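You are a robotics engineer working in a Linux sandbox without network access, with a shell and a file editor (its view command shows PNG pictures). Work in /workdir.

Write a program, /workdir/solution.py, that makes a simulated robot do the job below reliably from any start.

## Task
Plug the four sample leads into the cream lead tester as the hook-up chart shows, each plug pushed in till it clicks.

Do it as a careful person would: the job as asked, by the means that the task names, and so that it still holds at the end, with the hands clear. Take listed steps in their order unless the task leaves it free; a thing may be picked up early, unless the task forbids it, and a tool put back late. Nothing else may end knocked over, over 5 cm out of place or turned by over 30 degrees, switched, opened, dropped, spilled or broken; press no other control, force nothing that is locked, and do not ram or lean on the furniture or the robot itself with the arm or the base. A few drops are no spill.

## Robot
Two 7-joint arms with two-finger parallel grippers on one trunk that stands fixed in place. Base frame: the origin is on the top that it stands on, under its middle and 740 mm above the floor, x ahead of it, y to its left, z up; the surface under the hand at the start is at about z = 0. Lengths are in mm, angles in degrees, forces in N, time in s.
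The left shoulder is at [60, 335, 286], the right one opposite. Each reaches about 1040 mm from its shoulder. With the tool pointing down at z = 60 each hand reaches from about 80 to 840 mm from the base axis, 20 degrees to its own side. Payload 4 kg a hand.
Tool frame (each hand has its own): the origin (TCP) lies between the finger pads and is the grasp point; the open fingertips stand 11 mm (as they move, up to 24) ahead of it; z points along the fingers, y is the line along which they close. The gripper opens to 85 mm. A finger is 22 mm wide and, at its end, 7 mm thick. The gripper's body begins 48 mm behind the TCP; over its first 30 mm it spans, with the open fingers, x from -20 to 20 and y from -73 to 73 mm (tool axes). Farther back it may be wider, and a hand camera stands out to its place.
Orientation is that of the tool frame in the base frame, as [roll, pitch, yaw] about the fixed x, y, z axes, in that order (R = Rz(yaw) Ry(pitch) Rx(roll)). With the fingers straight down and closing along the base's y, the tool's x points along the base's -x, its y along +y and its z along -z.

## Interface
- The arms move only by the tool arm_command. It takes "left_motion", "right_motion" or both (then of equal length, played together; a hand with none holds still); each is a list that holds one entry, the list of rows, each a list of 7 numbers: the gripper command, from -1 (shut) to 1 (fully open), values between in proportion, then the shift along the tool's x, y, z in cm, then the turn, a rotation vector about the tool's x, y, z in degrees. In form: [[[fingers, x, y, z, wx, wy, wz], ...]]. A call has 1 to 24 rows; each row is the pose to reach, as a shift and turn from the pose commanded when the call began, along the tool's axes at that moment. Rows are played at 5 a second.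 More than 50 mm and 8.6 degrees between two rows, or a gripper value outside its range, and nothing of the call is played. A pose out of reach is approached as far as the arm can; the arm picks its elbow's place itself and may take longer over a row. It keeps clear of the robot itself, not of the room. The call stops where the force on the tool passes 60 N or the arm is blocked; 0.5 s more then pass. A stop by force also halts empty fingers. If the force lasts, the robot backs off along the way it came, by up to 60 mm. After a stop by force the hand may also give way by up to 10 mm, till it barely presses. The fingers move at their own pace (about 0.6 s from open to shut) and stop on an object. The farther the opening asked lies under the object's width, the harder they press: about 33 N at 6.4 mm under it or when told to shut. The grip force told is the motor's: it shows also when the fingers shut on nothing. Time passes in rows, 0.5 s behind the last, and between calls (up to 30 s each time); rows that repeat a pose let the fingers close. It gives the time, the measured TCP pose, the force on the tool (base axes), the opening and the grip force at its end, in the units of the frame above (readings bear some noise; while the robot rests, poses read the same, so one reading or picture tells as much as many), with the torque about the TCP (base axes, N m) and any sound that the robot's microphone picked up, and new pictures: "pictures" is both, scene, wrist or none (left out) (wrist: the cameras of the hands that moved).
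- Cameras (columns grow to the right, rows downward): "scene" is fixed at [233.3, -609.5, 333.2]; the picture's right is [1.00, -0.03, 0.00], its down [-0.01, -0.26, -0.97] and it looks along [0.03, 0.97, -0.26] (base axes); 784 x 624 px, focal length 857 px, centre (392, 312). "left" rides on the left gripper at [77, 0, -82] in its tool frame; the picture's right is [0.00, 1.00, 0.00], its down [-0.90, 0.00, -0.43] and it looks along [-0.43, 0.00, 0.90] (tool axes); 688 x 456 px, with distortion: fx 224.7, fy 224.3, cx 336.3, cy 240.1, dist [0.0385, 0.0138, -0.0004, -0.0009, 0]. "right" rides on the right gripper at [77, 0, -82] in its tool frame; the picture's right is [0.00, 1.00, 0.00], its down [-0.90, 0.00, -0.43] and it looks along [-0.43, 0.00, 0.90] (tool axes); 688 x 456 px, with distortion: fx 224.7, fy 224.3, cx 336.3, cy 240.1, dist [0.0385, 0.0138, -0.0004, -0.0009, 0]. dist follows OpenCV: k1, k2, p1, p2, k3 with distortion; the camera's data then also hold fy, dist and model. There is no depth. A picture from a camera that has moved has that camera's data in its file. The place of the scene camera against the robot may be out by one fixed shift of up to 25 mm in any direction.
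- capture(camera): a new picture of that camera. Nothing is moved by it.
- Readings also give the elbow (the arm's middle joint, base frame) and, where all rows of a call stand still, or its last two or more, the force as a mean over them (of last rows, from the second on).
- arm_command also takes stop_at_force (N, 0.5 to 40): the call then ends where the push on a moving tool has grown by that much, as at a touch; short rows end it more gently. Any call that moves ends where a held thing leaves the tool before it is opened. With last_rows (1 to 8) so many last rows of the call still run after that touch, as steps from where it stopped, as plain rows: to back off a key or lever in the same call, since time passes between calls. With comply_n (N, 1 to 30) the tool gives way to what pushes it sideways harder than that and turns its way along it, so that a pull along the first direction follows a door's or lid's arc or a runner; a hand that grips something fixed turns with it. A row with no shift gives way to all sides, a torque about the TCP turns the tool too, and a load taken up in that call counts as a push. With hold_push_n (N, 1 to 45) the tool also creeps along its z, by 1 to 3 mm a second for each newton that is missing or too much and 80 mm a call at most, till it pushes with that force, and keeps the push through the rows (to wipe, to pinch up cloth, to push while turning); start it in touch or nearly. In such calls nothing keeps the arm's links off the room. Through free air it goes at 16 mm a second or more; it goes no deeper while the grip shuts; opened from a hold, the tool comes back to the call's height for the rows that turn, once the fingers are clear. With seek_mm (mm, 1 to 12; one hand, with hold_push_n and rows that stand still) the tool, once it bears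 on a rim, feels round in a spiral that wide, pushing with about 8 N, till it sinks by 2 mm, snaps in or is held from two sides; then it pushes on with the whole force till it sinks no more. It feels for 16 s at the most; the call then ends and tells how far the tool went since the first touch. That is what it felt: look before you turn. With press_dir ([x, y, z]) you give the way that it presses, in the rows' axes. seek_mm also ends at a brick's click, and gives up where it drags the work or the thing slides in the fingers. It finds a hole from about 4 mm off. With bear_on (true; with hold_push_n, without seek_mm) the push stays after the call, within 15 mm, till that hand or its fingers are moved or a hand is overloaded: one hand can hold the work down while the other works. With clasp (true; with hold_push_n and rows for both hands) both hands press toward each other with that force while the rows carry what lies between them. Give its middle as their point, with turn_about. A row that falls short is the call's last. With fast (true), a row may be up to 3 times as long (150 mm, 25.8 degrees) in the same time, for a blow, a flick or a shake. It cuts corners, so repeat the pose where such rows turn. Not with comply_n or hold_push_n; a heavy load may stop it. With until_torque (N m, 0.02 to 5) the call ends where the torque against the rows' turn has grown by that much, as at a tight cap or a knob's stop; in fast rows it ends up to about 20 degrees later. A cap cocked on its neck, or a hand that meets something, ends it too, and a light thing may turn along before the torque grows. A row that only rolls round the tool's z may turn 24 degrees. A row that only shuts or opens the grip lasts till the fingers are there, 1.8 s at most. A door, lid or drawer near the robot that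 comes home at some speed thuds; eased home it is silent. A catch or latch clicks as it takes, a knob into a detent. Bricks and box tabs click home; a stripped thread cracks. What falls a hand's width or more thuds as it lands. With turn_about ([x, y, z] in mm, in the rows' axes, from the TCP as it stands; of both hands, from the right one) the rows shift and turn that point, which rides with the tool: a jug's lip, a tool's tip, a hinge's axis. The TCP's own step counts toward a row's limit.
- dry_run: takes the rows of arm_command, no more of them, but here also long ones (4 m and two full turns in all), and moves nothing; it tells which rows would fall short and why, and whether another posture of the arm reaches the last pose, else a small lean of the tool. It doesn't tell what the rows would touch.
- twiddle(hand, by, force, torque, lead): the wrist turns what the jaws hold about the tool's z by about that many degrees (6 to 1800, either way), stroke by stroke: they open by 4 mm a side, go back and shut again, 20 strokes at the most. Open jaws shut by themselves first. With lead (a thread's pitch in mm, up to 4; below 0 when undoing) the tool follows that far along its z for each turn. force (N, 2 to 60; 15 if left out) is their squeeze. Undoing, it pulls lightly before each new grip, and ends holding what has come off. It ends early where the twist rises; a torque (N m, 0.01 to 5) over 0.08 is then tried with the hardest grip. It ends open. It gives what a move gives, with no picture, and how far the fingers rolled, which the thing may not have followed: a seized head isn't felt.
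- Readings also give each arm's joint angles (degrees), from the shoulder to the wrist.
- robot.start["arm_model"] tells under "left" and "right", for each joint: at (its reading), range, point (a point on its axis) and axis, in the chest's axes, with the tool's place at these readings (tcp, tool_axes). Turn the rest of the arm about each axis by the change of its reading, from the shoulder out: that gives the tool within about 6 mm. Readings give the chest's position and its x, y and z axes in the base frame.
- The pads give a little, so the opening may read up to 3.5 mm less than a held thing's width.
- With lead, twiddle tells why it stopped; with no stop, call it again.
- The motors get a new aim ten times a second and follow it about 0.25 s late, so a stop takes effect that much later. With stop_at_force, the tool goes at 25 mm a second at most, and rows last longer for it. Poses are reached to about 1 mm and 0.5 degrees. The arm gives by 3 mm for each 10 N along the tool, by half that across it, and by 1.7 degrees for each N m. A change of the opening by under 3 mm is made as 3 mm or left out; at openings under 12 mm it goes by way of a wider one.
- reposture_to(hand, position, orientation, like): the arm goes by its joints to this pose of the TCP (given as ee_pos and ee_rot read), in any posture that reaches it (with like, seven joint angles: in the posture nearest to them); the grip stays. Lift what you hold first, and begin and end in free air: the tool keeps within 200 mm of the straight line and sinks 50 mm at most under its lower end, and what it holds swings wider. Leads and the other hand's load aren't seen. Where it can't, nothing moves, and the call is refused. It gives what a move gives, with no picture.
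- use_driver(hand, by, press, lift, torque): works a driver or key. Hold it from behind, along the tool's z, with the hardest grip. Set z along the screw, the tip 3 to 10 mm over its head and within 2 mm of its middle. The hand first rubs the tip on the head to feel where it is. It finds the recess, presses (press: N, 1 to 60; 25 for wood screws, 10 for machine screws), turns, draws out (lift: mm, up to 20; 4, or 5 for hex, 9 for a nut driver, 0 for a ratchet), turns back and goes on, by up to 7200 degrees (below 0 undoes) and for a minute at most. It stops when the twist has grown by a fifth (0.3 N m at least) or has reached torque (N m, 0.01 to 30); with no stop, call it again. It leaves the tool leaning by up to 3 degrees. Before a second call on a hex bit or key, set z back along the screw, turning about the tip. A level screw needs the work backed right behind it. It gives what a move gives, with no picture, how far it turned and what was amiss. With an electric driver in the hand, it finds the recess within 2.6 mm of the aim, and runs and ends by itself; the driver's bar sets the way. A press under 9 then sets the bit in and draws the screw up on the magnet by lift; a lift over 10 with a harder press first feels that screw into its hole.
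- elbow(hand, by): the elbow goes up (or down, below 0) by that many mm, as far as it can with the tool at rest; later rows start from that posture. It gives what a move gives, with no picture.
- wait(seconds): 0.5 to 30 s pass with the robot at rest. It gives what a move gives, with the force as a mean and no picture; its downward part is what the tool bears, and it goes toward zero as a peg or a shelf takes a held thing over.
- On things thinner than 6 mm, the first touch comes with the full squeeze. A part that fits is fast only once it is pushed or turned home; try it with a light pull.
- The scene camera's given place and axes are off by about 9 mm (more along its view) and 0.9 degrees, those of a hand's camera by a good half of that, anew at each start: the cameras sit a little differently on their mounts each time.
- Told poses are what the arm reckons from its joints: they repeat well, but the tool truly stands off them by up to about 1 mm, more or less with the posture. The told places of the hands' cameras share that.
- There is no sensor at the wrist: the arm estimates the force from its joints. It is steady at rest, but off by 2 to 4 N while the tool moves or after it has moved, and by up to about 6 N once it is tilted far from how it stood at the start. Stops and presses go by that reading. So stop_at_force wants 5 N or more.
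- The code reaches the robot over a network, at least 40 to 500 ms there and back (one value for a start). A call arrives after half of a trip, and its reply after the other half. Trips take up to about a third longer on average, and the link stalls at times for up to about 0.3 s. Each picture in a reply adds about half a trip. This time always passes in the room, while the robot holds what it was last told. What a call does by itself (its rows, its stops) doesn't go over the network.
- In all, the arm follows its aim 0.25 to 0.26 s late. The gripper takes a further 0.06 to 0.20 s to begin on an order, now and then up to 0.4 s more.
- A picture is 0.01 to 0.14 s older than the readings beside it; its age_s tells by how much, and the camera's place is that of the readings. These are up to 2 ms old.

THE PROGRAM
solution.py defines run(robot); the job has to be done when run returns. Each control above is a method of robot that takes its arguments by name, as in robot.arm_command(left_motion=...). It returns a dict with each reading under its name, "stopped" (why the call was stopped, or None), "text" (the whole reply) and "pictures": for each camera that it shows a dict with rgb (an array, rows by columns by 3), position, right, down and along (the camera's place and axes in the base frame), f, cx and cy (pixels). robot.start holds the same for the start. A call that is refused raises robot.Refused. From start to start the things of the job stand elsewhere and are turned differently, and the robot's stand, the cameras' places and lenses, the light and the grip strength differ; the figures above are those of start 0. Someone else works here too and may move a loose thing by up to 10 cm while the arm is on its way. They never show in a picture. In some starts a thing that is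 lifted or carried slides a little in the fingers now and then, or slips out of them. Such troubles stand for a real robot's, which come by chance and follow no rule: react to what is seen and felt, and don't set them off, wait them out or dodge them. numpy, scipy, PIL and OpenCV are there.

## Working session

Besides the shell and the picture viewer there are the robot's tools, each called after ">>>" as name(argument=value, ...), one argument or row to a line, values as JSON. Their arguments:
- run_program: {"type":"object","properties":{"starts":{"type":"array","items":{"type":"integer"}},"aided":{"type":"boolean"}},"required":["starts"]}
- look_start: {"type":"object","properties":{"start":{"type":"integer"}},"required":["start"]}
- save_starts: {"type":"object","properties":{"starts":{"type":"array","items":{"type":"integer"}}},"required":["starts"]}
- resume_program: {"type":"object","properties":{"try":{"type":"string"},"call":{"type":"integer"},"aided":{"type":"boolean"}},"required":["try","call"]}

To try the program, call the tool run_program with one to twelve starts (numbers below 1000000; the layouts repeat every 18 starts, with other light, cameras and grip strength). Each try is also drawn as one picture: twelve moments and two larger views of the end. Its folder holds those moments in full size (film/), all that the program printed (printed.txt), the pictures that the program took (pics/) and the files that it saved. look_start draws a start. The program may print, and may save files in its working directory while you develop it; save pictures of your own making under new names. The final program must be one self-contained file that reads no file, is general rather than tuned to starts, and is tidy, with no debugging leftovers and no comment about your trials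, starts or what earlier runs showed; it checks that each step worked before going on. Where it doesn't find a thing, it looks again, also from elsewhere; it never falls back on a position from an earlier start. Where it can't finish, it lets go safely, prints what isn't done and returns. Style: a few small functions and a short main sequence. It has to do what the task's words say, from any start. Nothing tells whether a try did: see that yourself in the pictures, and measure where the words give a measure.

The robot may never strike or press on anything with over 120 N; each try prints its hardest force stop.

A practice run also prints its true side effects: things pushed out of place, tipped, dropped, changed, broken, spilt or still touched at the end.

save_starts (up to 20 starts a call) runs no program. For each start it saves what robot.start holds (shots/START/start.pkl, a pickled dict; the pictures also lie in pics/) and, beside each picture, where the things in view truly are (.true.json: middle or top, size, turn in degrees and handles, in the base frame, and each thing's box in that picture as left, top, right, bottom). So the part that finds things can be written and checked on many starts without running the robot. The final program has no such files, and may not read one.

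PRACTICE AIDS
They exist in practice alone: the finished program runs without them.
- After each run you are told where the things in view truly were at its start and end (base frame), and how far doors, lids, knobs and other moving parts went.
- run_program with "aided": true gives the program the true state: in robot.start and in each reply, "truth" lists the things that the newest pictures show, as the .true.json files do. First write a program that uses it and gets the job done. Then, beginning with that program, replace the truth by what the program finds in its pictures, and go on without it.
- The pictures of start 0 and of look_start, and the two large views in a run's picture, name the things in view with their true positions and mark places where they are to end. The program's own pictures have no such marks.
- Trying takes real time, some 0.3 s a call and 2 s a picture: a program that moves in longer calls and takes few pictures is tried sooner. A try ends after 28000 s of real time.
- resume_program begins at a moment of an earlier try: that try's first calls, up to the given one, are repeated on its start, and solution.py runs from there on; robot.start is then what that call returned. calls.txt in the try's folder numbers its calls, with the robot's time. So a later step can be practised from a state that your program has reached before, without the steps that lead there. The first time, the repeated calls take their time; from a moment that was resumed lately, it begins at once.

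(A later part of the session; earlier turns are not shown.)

```bash
cd /workdir && cat src/30_plugs.py src/40_hand.py
```

```text
# ---------------------------------------------------------------- the plugs

@dataclass
class Plug:
    pose: Pose
    colour: str
    score: float


def box_edges(box):
    """Points on a box's edges, with the edge's direction and the normals of its two faces."""
    edges = []
    for axis in range(3):
        b, c = (axis + 1) % 3, (axis + 2) % 3
        for i, j in itertools.product((0, 1), repeat=2):
            for along in np.arange(box[0, axis] + 1.5, box[1, axis] - 1.4, 1.5):
                point = np.zeros(3)
                point[[axis, b, c]] = along, box[i, b], box[j, c]
                edges.append([point, np.eye(3)[axis], np.eye(3)[b] * (2 * i - 1), np.eye(3)[c] * (2 * j - 1)])
    return np.array(edges)


GLOW = 0.6  # by so many pixels a white thing looks larger than it is
PLUG_EDGES = np.concatenate([box_edges(BODY), box_edges(NOSE)])


def read_pixels(image, pixels):
    return cv2.remap(image, pixels.astype(np.float32), None, cv2.INTER_LINEAR)


def outline_matches(view, pose, reach):
    """Points of the plug's outline, their outward normals and the pixels of the white edge nearby."""
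    points, along, first, second = np.moveaxis(PLUG_EDGES, 1, 0)
    sight = pose.into(view.pose.at) - points
    rim = (sight * first).sum(1) * (sight * second).sum(1) < 0
    points, along, outward = points[rim], along[rim], (first + second)[rim]
    pixels = view.project(pose.out(points))
    normals = (view.project(pose.out(points + along)) - pixels)[:, ::-1] * [1, -1]
    normals /= np.linalg.norm(normals, axis=1, keepdims=True) + 1e-9
    normals *= np.sign(((view.project(pose.out(points + outward)) - pixels) * normals).sum(1, keepdims=True))
    offsets = np.arange(-reach - 2, reach + 2.1, 0.5)
    lines = pixels[:, None] + normals[:, None] * offsets[:, None]
    white, bench = read_pixels(view.shades["white"], lines), read_pixels(view.shades["bench"], lines)
    step = np.minimum(white[:, :-8], white[:, 2:-6] + 0.3) * bench[:, 8:]
    step *= (white[:, 4:-4] >= 0.5) & (white[:, 5:-3] < 0.5)
    best = (step * (1 - 0.3 * np.abs(offsets[4:-4]) / reach)).argmax(1)
    index = np.arange(len(best))
    inner, outer = white[index, best + 4], white[index, best + 5]
    offset = offsets[best + 4] + 0.5 * (inner - 0.5) / np.maximum(inner - outer, 1e-3)
    hidden = read_pixels(view.silhouette(pose, (BODY, NOSE, BOOT)), (pixels + 1.8 * normals)[None])[0]
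    good = (step[index, best] > 0.35) & (hidden == 0)
    return points[good], normals[good], (pixels + normals * offset[:, None])[good]


def fit_plug(views, guess, leeway, reaches=(5, 3, 2)):
    """The pose on the bench whose outline fits the pictures; leeway is how far its six values may stray."""
    step = np.zeros(6)
    for reach in reaches:
        matches = [outline_matches(view, guess.nudged(step), reach) for view in views]

        def misses(values):
            pose = guess.nudged(values)
            errors = np.concatenate([((view.project(pose.out(points)) - pixels) * normals).sum(1) + GLOW
                                     for view, (points, normals, pixels) in zip(views, matches)])
            lowest = min(pose.out(corners(BODY))[:, 2].min(), 4)
            return np.r_[errors / (1 + (errors / 0.6) ** 2) ** 0.25, values / leeway, lowest * (0.4 + 2 * (lowest < 0))]

        step = least_squares(misses, step, max_nfev=8).x
    return guess.nudged(step)


def plug_score(view, pose):
    """Near 1 where a plug in this pose is white all over and has the bench round it."""
    x, y = view.project(pose.at).astype(int)
    if not (10 < x < view.rgb.shape[1] - 10 and 10 < y < view.rgb.shape[0] - 10):
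        return 0.0
    window = np.s_[max(y - 60, 0):y + 60, max(x - 60, 0):x + 60]
    plug = view.silhouette(pose, (BODY, NOSE))[window]
    tail = view.silhouette(pose, (BOOT + [[0, -1, -1], [0, 1, 1]],))[window]
    wider = view.silhouette(pose, [box + [[-3.5] * 3, [3.5] * 3] for box in (BODY, NOSE)])[window]
    inside = cv2.erode(plug, None) > tail
    ring = wider > (cv2.dilate(plug, None) | tail)
    white, bench = view.shades["white"][window], view.shades["bench"][window]
    if inside.sum() < 12 or not ring.any():
        return 0.0
    cables = np.clip(1 - white - bench, 0, 1)[inside].mean()
    return (white[inside].mean() + 0.8 * min(cables, 0.3) - white[ring].mean()
            - 1.5 * max(0.6 - bench[ring].mean(), 0))


def boot_shares(views, pose):
    """For each lead's colour, how much of the stretch right behind a plug shows it."""
    points = pose.out(grid([0, 0, 0], [1, 0, 0], [0, 1, 0], np.arange(-23.0, -13.0), np.array([-1.0, 0.0, 1.0])))
    return {colour: np.mean([view.sample(view.shades[colour], points).mean() for view in views]) for colour in COLOURS}


def plug_guesses(view, tester, covered):
    """Poses on the bench where the picture has something shaped like a plug with its lead."""
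    step = 1.5
    xs, ys = np.arange(-340, 130, step), np.arange(-420, 420, step)
    points = grid(tester.at + 7 * UP, tester.axes[:, 1], tester.axes[:, 0], ys, xs)
    white = view.sample(view.shades["white"] * (1 - covered), points)
    lead = view.sample(1 - view.shades["bench"], points)
    offsets = grid([0, 0, 0], [0, 1, 0], [1, 0, 0], np.arange(-22, 23) * step, np.arange(-22, 23) * step)
    yaws, scores = np.arange(-180, 180, 12.0), []
    for yaw in yaws:
        x, y, _ = np.moveaxis(offsets @ turn("z", yaw), -1, 0)
        plug = (abs(x) < 10) & (abs(y) < 7) | (x > 0) & (x < 18) & (abs(y) < 5)
        ring = (x > -19) & (x < 26) & (abs(y) < 16) & ((abs(y) > 12) | (x > 22) | (x < -15) & (abs(y) > 7))
        tail = (x > -30) & (x < -13) & (abs(y) < 2)
        scores.append(cv2.filter2D(white, -1, plug / plug.sum() - ring / ring.sum())
                      + 0.3 * cv2.filter2D(lead, -1, tail / tail.sum()))
    best, which = np.max(scores, 0), np.argmax(scores, 0)
    peaks = np.argwhere((best > 0.65) & (best >= cv2.dilate(best, np.ones((11, 11), np.uint8))))
    peaks = sorted(map(tuple, peaks), key=lambda peak: -best[peak])[:16]
    return [flat_pose(*points[peak][:2], tester.yaw + yaws[which[peak]], 6.0) for peak in peaks]


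def settle_plug(views, tester, guess, leeway, colours):
    """The best fit near a guess, either way round, flat or on its narrow side, for a lead of the given colours."""
    fits = []
    for step, doubt in (([0, 0, 0, 0, 0, 0], 0.0), ([7, 0, 0, 0, 0, 180], 0.02), ([0, 0, 1.5, 90, 0, 0], 0.04)):
        pose = fit_plug(views, guess.nudged(step), leeway)
        shares, tail = boot_shares(views, pose), tester.into(pose.out([-26, 0, 0]))
        colour = max(colours, key=shares.get)
        doubt += (0.7 * max(0.6 - sum(shares.values()), 0) + 0.3 * max(0.6 - shares[colour], 0)
                  + ((tail > TESTER[0]) & (tail < TESTER[1])).all())
        fits.append(Plug(pose, colour, np.mean([plug_score(view, pose) for view in views]) - doubt))
    return max(fits, key=lambda plug: plug.score)


def raised_guess(views, guess, colour):
    """The pose near a guess, up to the sockets' height, at which all pictures show a plug's body and boot."""
    steps = np.arange(-27.0, 28.0, 3)
    shifts = np.stack(np.meshgrid(steps, steps, np.arange(0.0, 40.0, 3)), -1).reshape(-1, 1, 3)
    share = lambda shade, points: np.min([view.sample(view.shades[shade], guess.out(shifts + points)).mean(1)
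                                          for view in views], 0)
    scores = share("white", surface(BODY)) + 0.5 * share(colour, np.outer(np.arange(-24, -13, 2), [1, 0, 0]))
    return Pose(guess.out(shifts[scores.argmax(), 0]), guess.axes)


def measure_plug(views, tester, rough):
    """A plug's pose from close views: flat on the bench, unless it is clearly raised or tilted."""
    guess, leeway = flat_pose(*rough.pose.at[:2], rough.pose.yaw, 6.0), np.array([9, 9, 4, 30, 10, 20])
    plug = settle_plug(views, tester, guess, leeway, [rough.colour])
    if plug.score < 0.75:
        raised = settle_plug(views, tester, raised_guess(views, guess, rough.colour), leeway, [rough.colour])
        plug = raised if raised.score > plug.score + 0.2 else plug
    yaw, pitch, roll = plug.pose.angles
    if plug.pose.at[2] < 9.5 and -5 < pitch < (4 if propped(lead_course(views, plug)) else 12) and abs(roll) < 14:
        flat = flat_pose(*plug.pose.at[:2], yaw, 6.0)
        plug.pose = fit_plug(views, flat, np.array([3, 3, 0.01, 0.01, 0.01, 5]), reaches=(2,))
    else:
        plug.pose.at[2] -= 1.2  # its lower edges are lost in its own shadow
    return plug


def loose_plugs(view, tester, seated, colours):
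    """What looks like a plug lying about in a picture."""
    boxes = [np.array([[0, y, 0], [TESTER[1, 0], y + 55, TOP]]) for y in np.arange(*TESTER[:, 1], 55)]
    boxes += [BODY + tester.into(seat(tester, name).at) for name in seated]
    covered = cv2.dilate(view.silhouette(tester, boxes), None)
    covered[int(view.centre[1] + 0.17 * view.focal[1]):] = 1  # the fingers' part of the picture
    return [settle_plug([view], tester, guess, np.array([9, 9, 0.5, 2, 2, 20]), colours)
            for guess in plug_guesses(view, tester, covered)]


def sort_out(views, found, wanted):
    """Among plugs found in several pictures, the likeliest one for each wanted colour."""
    plugs, fits = [], []
    for plug in sorted(found, key=lambda plug: -plug.score):
        if plug.score > 0.5 and all(np.linalg.norm(plug.pose.at - other.pose.at) > 13 for other in plugs):
            showing = [view for view in views if plug_score(view, plug.pose) > 0.45]
            shares = boot_shares(showing or views, plug.pose)
            plugs.append(plug)
            fits.append([plug.score - 0.25 * (1 - shares[colour]) for colour in wanted])
    pairs = zip(*linear_sum_assignment(np.reshape(fits, (len(plugs), len(wanted))), maximize=True))
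    return [Plug(plugs[row].pose, wanted[column], fits[row][column]) for row, column in pairs]


def seat_gap(views, tester, name):
    """How far the plug in a socket stands out from its seat, or None if the socket is empty."""
    gaps, evidence, shares = np.arange(-1.0, 9.0), 0, []
    for view in views:
        white, tail = view.shades["white"], view.silhouette(seat(tester, name), [BOOT - [[12, 0, 0], [0, 0, 0]]])
        bodies = [white[view.silhouette(seat(tester, name, gap), [BODY]) > tail] for gap in gaps]
        evidence += np.array([(body - 0.6).sum() for body in bodies])
        shares.append([body.sum() / max(body.size, 1) for body in bodies])
    best = evidence.argmax()
    return gaps[best] if np.min(shares, 0)[best] > 0.45 else None


def nose_shift(view, pose):
    """How far a held plug's nose, which is light against the tester's face, lies ahead of its expected place."""
    shifts = np.arange(-14.0, 14.0, 0.25)
    points = pose.out(grid(NOSE[1] * [1, 0, 1], [1, 0, 0], [0, 1, 0], shifts, np.arange(-2.0, 3.0)))
    light = view.sample(view.rgb[..., 0], points).mean(0)
    return shifts[np.argmax(light < 0.6 * np.maximum.accumulate(light))]


def lead_course(views, plug):
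    """Poses along the plug's boot and the first half of its lead, 8 mm apart, also where it rises over others."""
    leads = [cv2.GaussianBlur(np.maximum(view.shades[plug.colour], 0.45 * (1 - view.shades["bench"])), (0, 0), 1.2)
             for view in views]  # where anything else shows, the lead may be hidden under it
    bends = np.array(list(itertools.product(range(-28, 29, 4), range(-18, 19, 6))))
    point, angles = plug.pose.out([-24, 0, 0]), plug.pose.angles[:2]
    course = [flat_pose(*point[:2], angles[0], point[2])]
    while len(course) < 18:
        ways = -Rotation.from_euler("ZY", angles + bends, degrees=True).as_matrix()[..., 0]
        ahead = course[-1].at + ways[:, None] * np.arange(4.0, 19.0)[:, None]
        ahead[..., 2] = np.maximum(ahead[..., 2], 3)
        seen = np.hstack([view.sample(lead, ahead, outside=np.nan) for view, lead in zip(views, leads)])
        shares = np.nansum(seen, 1) / np.maximum(np.isfinite(seen).sum(1), 22)
        best = np.argmax(shares - 0.002 * np.abs(bends[:, 1]) - 0.003 * ahead[:, -1, 2])
        if shares[best] < 0.5:
            break
        step = course[-1].at - ahead[best, 4]
        angles = np.array([heading(step), -np.degrees(np.arcsin(step[2] / np.linalg.norm(step)))])
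        course.append(flat_pose(*ahead[best, 4, :2], angles[0], ahead[best, 4, 2]))
    return course


def propped(course):
    """Whether a lead lies on top of others, so that its plug moves when they are pushed."""
    return any(pose.at[2] > 9.5 for pose in course[3:10])


# ---------------------------------------------------------------- the hands

FINGERS_DOWN = np.diag([-1.0, 1.0, -1.0])
SHOULDER = np.array([60.0, 335.0])  # the left one
WORKING_POSTURE = [50, 20, -10, 90, 5, 70, 120]  # joint angles, the same for either arm
PARKED_POSTURE = [0, 5, 40, 90, 0, 88, 130]
TRAVEL_Z = 120.0  # the fingertips clear the tester from this height on
FREE_Z = 190.0  # no seated lead reaches the fingers at this height


def place_at(point, yaw, lean=0.0, roll=0.0):
    """A place of the tool: x, y, z, yaw, forward lean and roll; with all angles 0 it points straight down."""
    return np.array([*point, yaw, lean, roll], float)


def upright(place):
    """The frame at the TCP with x ahead (away from the camera) and z back along the fingers."""
    return Pose(np.array(place[:3], float), turn("ZYX", place[3], -place[4], place[5]))


def place_of(frame):
    """The place whose upright frame this is."""
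    yaw, pitch, roll = frame.angles
    return place_at(frame.at, yaw, -pitch, roll)


def tool_pose(place):
    return Pose(np.array(place[:3], float), upright(place).axes @ FINGERS_DOWN)


def holding(held, pose):
    """The place that brings a plug, which sits in the hand as held, into a pose."""
    axes = pose.axes @ held.axes.T
    return place_of(Pose(pose.at - axes @ held.at, axes))


def moved(place, shift):
    return place + [*shift, 0, 0, 0]


def at_height(place, z):
    return moved(place, UP * (z - place[2]))


class Hand:
    """One arm with its gripper and camera: place is where the tool was told to be, actual where it is."""

    def __init__(self, robot, side):
        self.robot, self.side = robot, side
        self.outward = 1 if side == "left" else -1
        self.mount, self.opening, self.place, self.parked = np.zeros(6), 85.0, np.zeros(6), False
        self.note(robot.start)
        self.place = self.actual

    def note(self, reply):
        read = lambda name: np.array(reply[f"{self.side}_{name}"], float)
        self.actual = place_of(Pose(read("ee_pos"), turn("xyz", *read("ee_rot")) @ FINGERS_DOWN))
        self.actual[3] = self.place[3] + wrap(self.actual[3] - self.place[3])
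        self.force, self.width = read("contact_force"), float(read("width"))
        return reply

    def call(self, control, **arguments):
        try:
            return self.note(getattr(self.robot, control)(**arguments))
        except self.robot.Refused as refusal:
            self.place = self.actual
            raise Trouble(f"a move of the {self.side} hand was refused ({refusal})") from refusal

    def motion(self, places):
        """The rows that lead through the given places, as an argument for the robot."""
        start, rows = tool_pose(self.place), []
        for pose in map(tool_pose, places):
            spin = Rotation.from_matrix(start.axes.T @ pose.axes).as_rotvec(degrees=True)
            rows.append([self.opening / 42.5 - 1, *(start.into(pose.at) / 10).tolist(), *spin.tolist()])
        return {f"{self.side}_motion": [rows]}

    def reaches(self, *places):
        return "every row is in reach" in self.robot.dry_run(**self.motion(places))["text"]

    def play(self, places, **options):
        """One arm_command through the given places."""
        motion = self.motion(places)
        self.place, self.parked = places[-1], False
        reply = self.call("arm_command", **motion, **options)
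        if reply["stopped"] or "out of reach" in reply["text"]:
            self.place = self.actual
        return reply

    def go(self, *targets, stride=35.0, slack=6.0, picture=False, **options):
        """Move by straight lines, and make sure of arriving to within slack."""
        places, last = [], self.place
        for target in targets:
            count = max(np.linalg.norm(target[:3] - last[:3]) / stride, np.abs(target[3:] - last[3:]).sum() / 8, 1)
            places += list(np.linspace(last, target, int(np.ceil(count)) + 1)[1:])
            last = target
        places += [last] * (1 + picture)
        while places:
            batch, places = places[:20], places[20:]
            reply = self.play(batch, pictures="wrist" if picture and not places else "none", **options)
            if reply["stopped"] or (np.abs(self.actual - batch[-1]) * [1, 1, 1, 2, 2, 2]).max() > slack:
                raise Trouble(f"the {self.side} hand did not get to its place ({reply['stopped'] or 'out of reach'})")
            if places:
                places = list(np.linspace(self.place, batch[-1], 5)[1:]) * (self.place is not batch[-1]) + places
        return View(reply["pictures"][self.side], self.mount) if picture else None

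    def grip(self, opening):
        self.opening = opening
        self.play([self.place] * 3)

    def look_from(self, place, opening=85.0):
        """Travel above everything on the bench to a place, or as near as the arm gets, and take a picture."""
        self.opening = opening
        rise = [at_height(self.place, TRAVEL_Z)] * int(self.place[2] < TRAVEL_Z)
        return self.go(*rise, place, slack=np.inf, picture=True)

    def feel_to(self, place, force):
        """Move slowly to a place; False if something holds the hand back."""
        count = int(np.clip(np.linalg.norm((place - self.place)[:3]) / 8, 2, 24))
        return not self.play(list(np.linspace(self.place, place, count + 1)[1:]), stop_at_force=force)["stopped"]

    def let_go(self):
        """Open the fingers and rise clear; where a lead catches on them, go down again and slip it off sideways."""
        low = moved(self.place, 18 * UP)
        with suppress(Trouble):
            self.grip(max(self.opening, 25))
            for aside in (0, 20, -20, 40, -40):
                if self.place[2] > FREE_Z - 5 or self.feel_to(at_height(self.place, FREE_Z), 5):
                    break
                self.feel_to(moved(low, aside * upright(low).axes[:, 1]), 12)

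    def strain(self, place):
        """How near the arm is to a limit with its fingers down at this place; from 1 on it is there."""
        reach = place[:2] - SHOULDER * [1, self.outward]
        roll = self.outward * (place[3] - heading(reach))
        distance = np.linalg.norm(reach)
        return max((330 - distance) / 85, (distance - 620) / 90, (35 - roll) / 50, (roll - 290) / 50)

    def take_posture(self, out, yaw, like):
        """Go by the joints to a place high above the bench, on the hand's own side."""
        self.place = place_at([335, self.outward * out, 400], self.outward * yaw)
        angles = Rotation.from_matrix(tool_pose(self.place).axes).as_euler("xyz", degrees=True)
        self.call("reposture_to", hand=self.side, position=self.place[:3].tolist(), orientation=angles.tolist(),
                  like=like)

    def park(self):
        high = place_at([335, self.outward * max(self.outward * self.place[1], 250), 400], self.outward * 40)
        with suppress(Trouble):
            self.go(at_height(self.place, max(self.place[2], 160)), high, stride=48, slack=60)
        if self.actual[2] < 150:
            raise Trouble(f"the {self.side} hand does not get clear of the bench")
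        self.take_posture(540, 90, PARKED_POSTURE)
        self.parked = True

    def come_in(self):
        self.take_posture(250, 40, WORKING_POSTURE)
        self.parked = False
```

```bash
cd /workdir && cat src/45_plan.py
```

```text
# ---------------------------------------------------------------- planning

TIP = 24.4  # how far the fingertips stand ahead of the TCP when they hold a plug
RAISED = 6.0  # this much above a grasp, the fingertips clear the leads and the fingers' links clear the plugs
NARROW = 20.0  # an opening that just passes over a plug's body
EDGING = 20.0  # the fingers open by this much more to edge other plugs aside
CARRY_Z = 90.0  # at this height a held plug passes over seated ones and their leads


def cover_cost(point, sockets):
    """How much a lead that hangs between two sockets is in the way of a plug at this point."""
    ys = [SOCKET_Y[name] for name in sockets]
    tip = -30 - np.sqrt(max(140 ** 2 - (ys[0] - ys[1]) ** 2 / 4, 40 ** 2))
    loop = np.float32([[0, ys[0]], [-55, ys[0]], [tip, np.mean(ys)], [-55, ys[1]], [0, ys[1]]])
    inside = cv2.pointPolygonTest(loop, point[:2].tolist(), True)
    return float(ramp(abs(inside), 45, 10)) + 0.3 * (inside > 0)


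def next_colour(chart, points):
    """The lead to begin with, so that finished leads hang least over plugs that still wait."""
    def cost(order):
        return sum(cover_cost(point, chart[early])
                   for early, late in itertools.combinations(order, 2) for point in points[late])
    return min(itertools.permutations(points), key=cost)[0]


def first_move_cost(point, partner, name):
    """A lead's first move should spread its two ends: else the partner is twisted over or dragged off."""
    spread = (SOCKET_Y[name] - partner[1]) * np.sign(point[1] - partner[1])
    distance = np.hypot(SOCKET_Y[name] - partner[1], partner[0] + 10)
    crossing = (point[1] > partner[1]) != name.isdigit()
    return max(130 - spread, 0) + max(distance - 200, 0) + 40 * crossing


def next_move(job, plugs):
    """The plug to take next and its socket."""
    loose = {colour: [plug for plug in plugs if plug.colour == colour] for colour in COLOURS}
    ready = [colour for colour in COLOURS if loose[colour]]
    if not ready:
        raise Trouble("no loose plug is in view")
    ready = [colour for colour in ready if job.failures[colour] <= min(job.failures[other] for other in ready) + 3]
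    points = {colour: [job.tester.into(plug.pose.at) for plug in loose[colour]] for colour in ready}
    begun = [colour for colour in job.begun if colour in ready]
    colour = begun[-1] if begun else next_colour(job.chart, points)
    doubts = [400 * max(0.8 - plug.score, 0) + sum(100 * (np.linalg.norm(plug.pose.at - at) < 15) for at in job.missed)
              for plug in loose[colour]]
    moves = [(doubt + first_move_cost(points[colour][index], points[colour][index - 1], name), index, name)
             for index, doubt in enumerate(doubts) for name in job.free(colour)]
    _, index, name = min(moves)
    return loose[colour][index], name


def gripper_gap(place, opening, points):
    """How far the gripper stays from the nearest of some points."""
    x, y, back = upright(place).into(points).T
    half_width = opening / 2 + np.interp(back, [-20, -19, 12, 15, 72], [7.5, 13.5, 13.5, 31, 54])
    half_depth = np.interp(back, [-4, -2, 18, 20, 76, 80], [11, 16, 16, 20, 20, 54])
    return np.max([abs(x) - half_depth, abs(y) - half_width, -TIP - back], 0).min(initial=99)


def obstacles(job, plug):
    """Points round a plug: on the tester and the seated plugs, and on the other loose plugs."""
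    shape = np.concatenate([surface(box) for box in (BODY, NOSE, BOOT)])
    fixed = [job.tester.out(surface(TESTER)), *(seat(job.tester, name).out(shape) for name in job.seated)]
    loose = [np.zeros((0, 3)), *(other.pose.out(shape) for other in job.others)]
    return [points[np.linalg.norm((points - plug.pose.at)[:, :2], axis=1) < 220]
            for points in map(np.concatenate, (fixed, loose))]


def clutter(views, plug, course, others):
    """Points round a plug where the pictures leave room for other leads: on the bench, and hanging above it."""
    frame, heights = flat_pose(*plug.pose.at[:2], plug.pose.yaw), np.array([3.0, 8.0, *np.arange(15, 52, 3)])
    layer = grid(frame.at, frame.axes[:, 1], frame.axes[:, 0], np.arange(-100, 101, 2.0), np.arange(-150, 81, 2.0))
    taken = np.ones((len(heights), *layer.shape[:2]), bool)
    grown = lambda mask: cv2.dilate(mask, None, iterations=2)
    for view in views:
        bodies = grown(sum(view.silhouette(each.pose, (BODY, NOSE)) for each in (plug, *others))) > 0
        tail = grown(view.silhouette(plug.pose, [BOOT - [[25, 0, 2], [0, 0, 0]]])
                     + sum(view.silhouette(pose, [BOOT + [15, 0, 0]]) for pose in course)) > 0
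        foreign = sum(view.shades[colour] for colour in COLOURS[:3] if colour != plug.colour)
        empty = np.where(bodies, 1 - foreign, view.shades["bare"] + tail * grown(view.shades[plug.colour]))
        taken &= [view.sample(empty, layer + z * UP) < 0.5 for z in heights]
    return layer[taken[:2].any(0)], layer[taken[2:].any(0)]


def area_under(points, place, behind, ahead, half_width):
    """The square millimetres that clutter takes up of a rectangle round the fingertips."""
    x, y, _ = flat_pose(*upright(place).out([0, 0, -TIP])[:2], place[3]).into(points).T
    return 4.0 * ((x >= -behind) & (x <= ahead) & (abs(y) <= half_width)).sum()


@dataclass
class Grasp:
    cost: float
    place: np.ndarray
    opening: float  # on the way in
    square: bool  # on the plug's body, fit for plugging in; any other grasp serves to move the plug
    lean: float = 0.0  # against the plug, to keep the gripper off the tester
    way: list = None  # the places that lead to just above it
    crowded: bool = False  # other plugs have to be edged aside

    @property
    def snug(self):
        """The opening for the last step down."""
        return NARROW if self.square else self.opening


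def lowest_tip(frame):
    """The height of the fingertips' lowest corner."""
    return frame.out(corners([[-11, -NARROW / 2 - 7, -TIP], [11, NARROW / 2 + 7, 0]]))[:, 2].min()


def body_grasp(pose, lean=0.0, ahead=0.0, aside=0.0):
    """The place from which the fingers hold a plug's body, their front corners 4 mm behind its front."""
    corner = pose.nudged([6 + ahead, aside, 22 * np.sin(np.radians(lean)) - 4.7, 0, -lean, 0])
    frame = corner.nudged([-11, 0, TIP, 0, 0, 0])
    return moved(place_of(frame), UP * max(1.2 - lowest_tip(frame), 0))


def possible_grasps(plug, course):
    """Where the fingers could shut on a plug or on its lead, with a cost for being off the best place."""
    yaw, pitch, roll = plug.pose.angles
    roll = wrap(2 * roll) / 2
    roll = roll if abs(roll) < 62 else roll - 90 * np.sign(roll)
    level = Pose(plug.pose.at, turn("ZYX", yaw, pitch, np.clip(roll, -25, 25)))
    stances = (0, 27), (-2, 27), (2, 27), (0, 22)
    for lean, ahead, (aside, opening) in itertools.product((0, 15, 30), (0, -3, 3), stances):
        cost = (1.2 - ahead / 8) * lean + 3 * (abs(ahead) + abs(aside)) + 2 * (27 - opening)
        yield Grasp(cost, body_grasp(level, lean, ahead, aside), opening, True, lean)
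    for (index, pose), askew in itertools.product(enumerate(course[:15]), (0, -28, 28)):
        place = place_at([*pose.at[:2], TIP + max(pose.at[2] - 8, 0.7)], pose.yaw + askew)
        yield Grasp(90 + 6 * index + 0.5 * abs(askew), place, NARROW, False)
    for lean, askew in itertools.product((0, 15, 30), (-52, -28, 28, 52)):
        place = body_grasp(Pose(plug.pose.at, turn("z", yaw + askew)), lean, 5 + lean / 8)
        yield Grasp(100 + lean + 0.7 * abs(askew), place, 22 + 0.45 * abs(askew), False)


def ways_in(grasp, hanging, skim, push_cost):
    """Ways down where nothing hangs and in from there, pushing leads aside, each with its cost."""
    raised, ahead, half_width = moved(grasp.place, RAISED * UP), turn("z", grasp.place[3]), grasp.opening / 2 + 9
    for x, y in itertools.product((0, -12, -24, -36, -48, 14, 28, 42), (0, -12, 12, -24, 24, -36, 36, -48, 48)):
        down = moved(raised, ahead @ [x, 0, 0])
        entry = at_height(moved(down, ahead @ [0, y, 0]), max(skim, down[2]))
        cost = push_cost * (abs(x) + 1.4 * abs(y)) + 2 * area_under(hanging, entry, 15 + grasp.lean / 2, 27, half_width)
        yield cost, [entry, at_height(down, entry[2]), down, raised]


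def plan_grasp(job, views, plug, course):
    """The best grasp that the gripper has room for, away from places that were tried in vain."""
    (lying, hanging), (fixed, loose) = clutter(views, plug, course, job.others), obstacles(job, plug)
    fits = lambda place, opening: gripper_gap(place, opening, fixed) > 3 and gripper_gap(place, opening, loose) > 1
    snags = np.concatenate([lying, hanging]) if propped(course) else lying  # leads that could hook over the plug
    snag_cost = 0.0 if not job.seated else 3.5 if len(job.spots) < 2 else 0.5
    grasps = []
    for grasp in possible_grasps(plug, course):
        raised = moved(grasp.place, RAISED * UP)
        grasp.crowded = gripper_gap(grasp.place, grasp.snug, loose) < 2
        widest = max(grasp.opening, grasp.snug + EDGING * grasp.crowded)
        if (fits(raised, grasp.opening) and gripper_gap(raised, widest, fixed) > 3
                and gripper_gap(grasp.place, grasp.snug, fixed) > 3):
            grasp.cost += (12 * grasp.crowded + 0.4 * area_under(lying, grasp.place, 12, 12, grasp.snug / 2 + 9)
                           + snag_cost * min(area_under(snags, grasp.place, 42, 0, 14), 50)
                           + sum(120 * ramp(np.linalg.norm((grasp.place - tried.place)[:2]), 14, 7)
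                                 for tried in job.tried if tried.square == grasp.square))
            grasps.append(grasp)
    skim, push_cost = plug.pose.out(corners(BODY))[:, 2].max() + 2 + TIP, 3.0 if propped(course) else 0.5
    options = [(grasp.cost + cost, grasp, way) for grasp in grasps
               for cost, way in ways_in(grasp, hanging, skim, push_cost)]
    for _, grasp, way in sorted(options, key=lambda option: option[0]):
        legs = itertools.pairwise([moved(way[0], 40 * UP), *way])
        if all(fits(place, grasp.opening) for leg in legs for place in np.linspace(*leg, 5)):
            grasp.way = way
            return grasp
    raise Trouble(f"there is no room to take the {plug.colour} plug")


def free_spot(job, pose):
    """A new place on the bench for a plug, a little back along its lead, that is clear of plugs and of hanging leads."""
    start, nose = job.tester.into(pose.at), pose.axes[:, 0] @ job.tester.axes
    finished = [names for names in job.chart.values() if set(names) <= set(job.seated)]

    def cost(spot):
        way = (spot - start)[:2]
        return (abs(way[0]) + 1.5 * abs(way[1]) + 5 * max(28 - np.linalg.norm(way), 0)
                + 2 * max(45 + way @ nose[:2], 0)
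                + 5 * max(spot[0] + 60 + 35 * abs(nose[1]), 0)
                + sum(5 * max(48 - np.linalg.norm(spot - job.tester.into(other.pose.at)), 0) for other in job.others)
                + sum(2 * max(40 - np.linalg.norm(spot - used), 0) for used in job.spots)
                + sum(100 * cover_cost(spot, names) for names in finished))
    job.spots.append(min((np.array([x, y, 6.0]) for x in range(-175, -60, 10) for y in range(-170, 201, 10)), key=cost))
    return job.tester.out(job.spots[-1])


def carry_path(job, start, end, colour):
    """From a grasp to a socket: back from the tester, then across, low as long as no seated lead is near."""
    tester = job.tester
    behind = lambda place: moved(place, tester.axes[:, 0] * min(-70 - tester.into(place[:3])[0], 0))
    seated_ys = [SOCKET_Y[name] for name in job.seated]
    path, z = [], CARRY_Z if colour in job.seated.values() else start[2]
    for place in [*np.linspace(start, behind(start), 4), *np.linspace(behind(start), behind(end), 12)[1:]]:
        if seated_ys and min(seated_ys) - 65 < tester.into(place[:3])[1] < max(seated_ys) + 65:
            z = CARRY_Z
        path.append(at_height(place, max(z, place[2])))
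    return path + [at_height(end, path[-1][2]), end]
```

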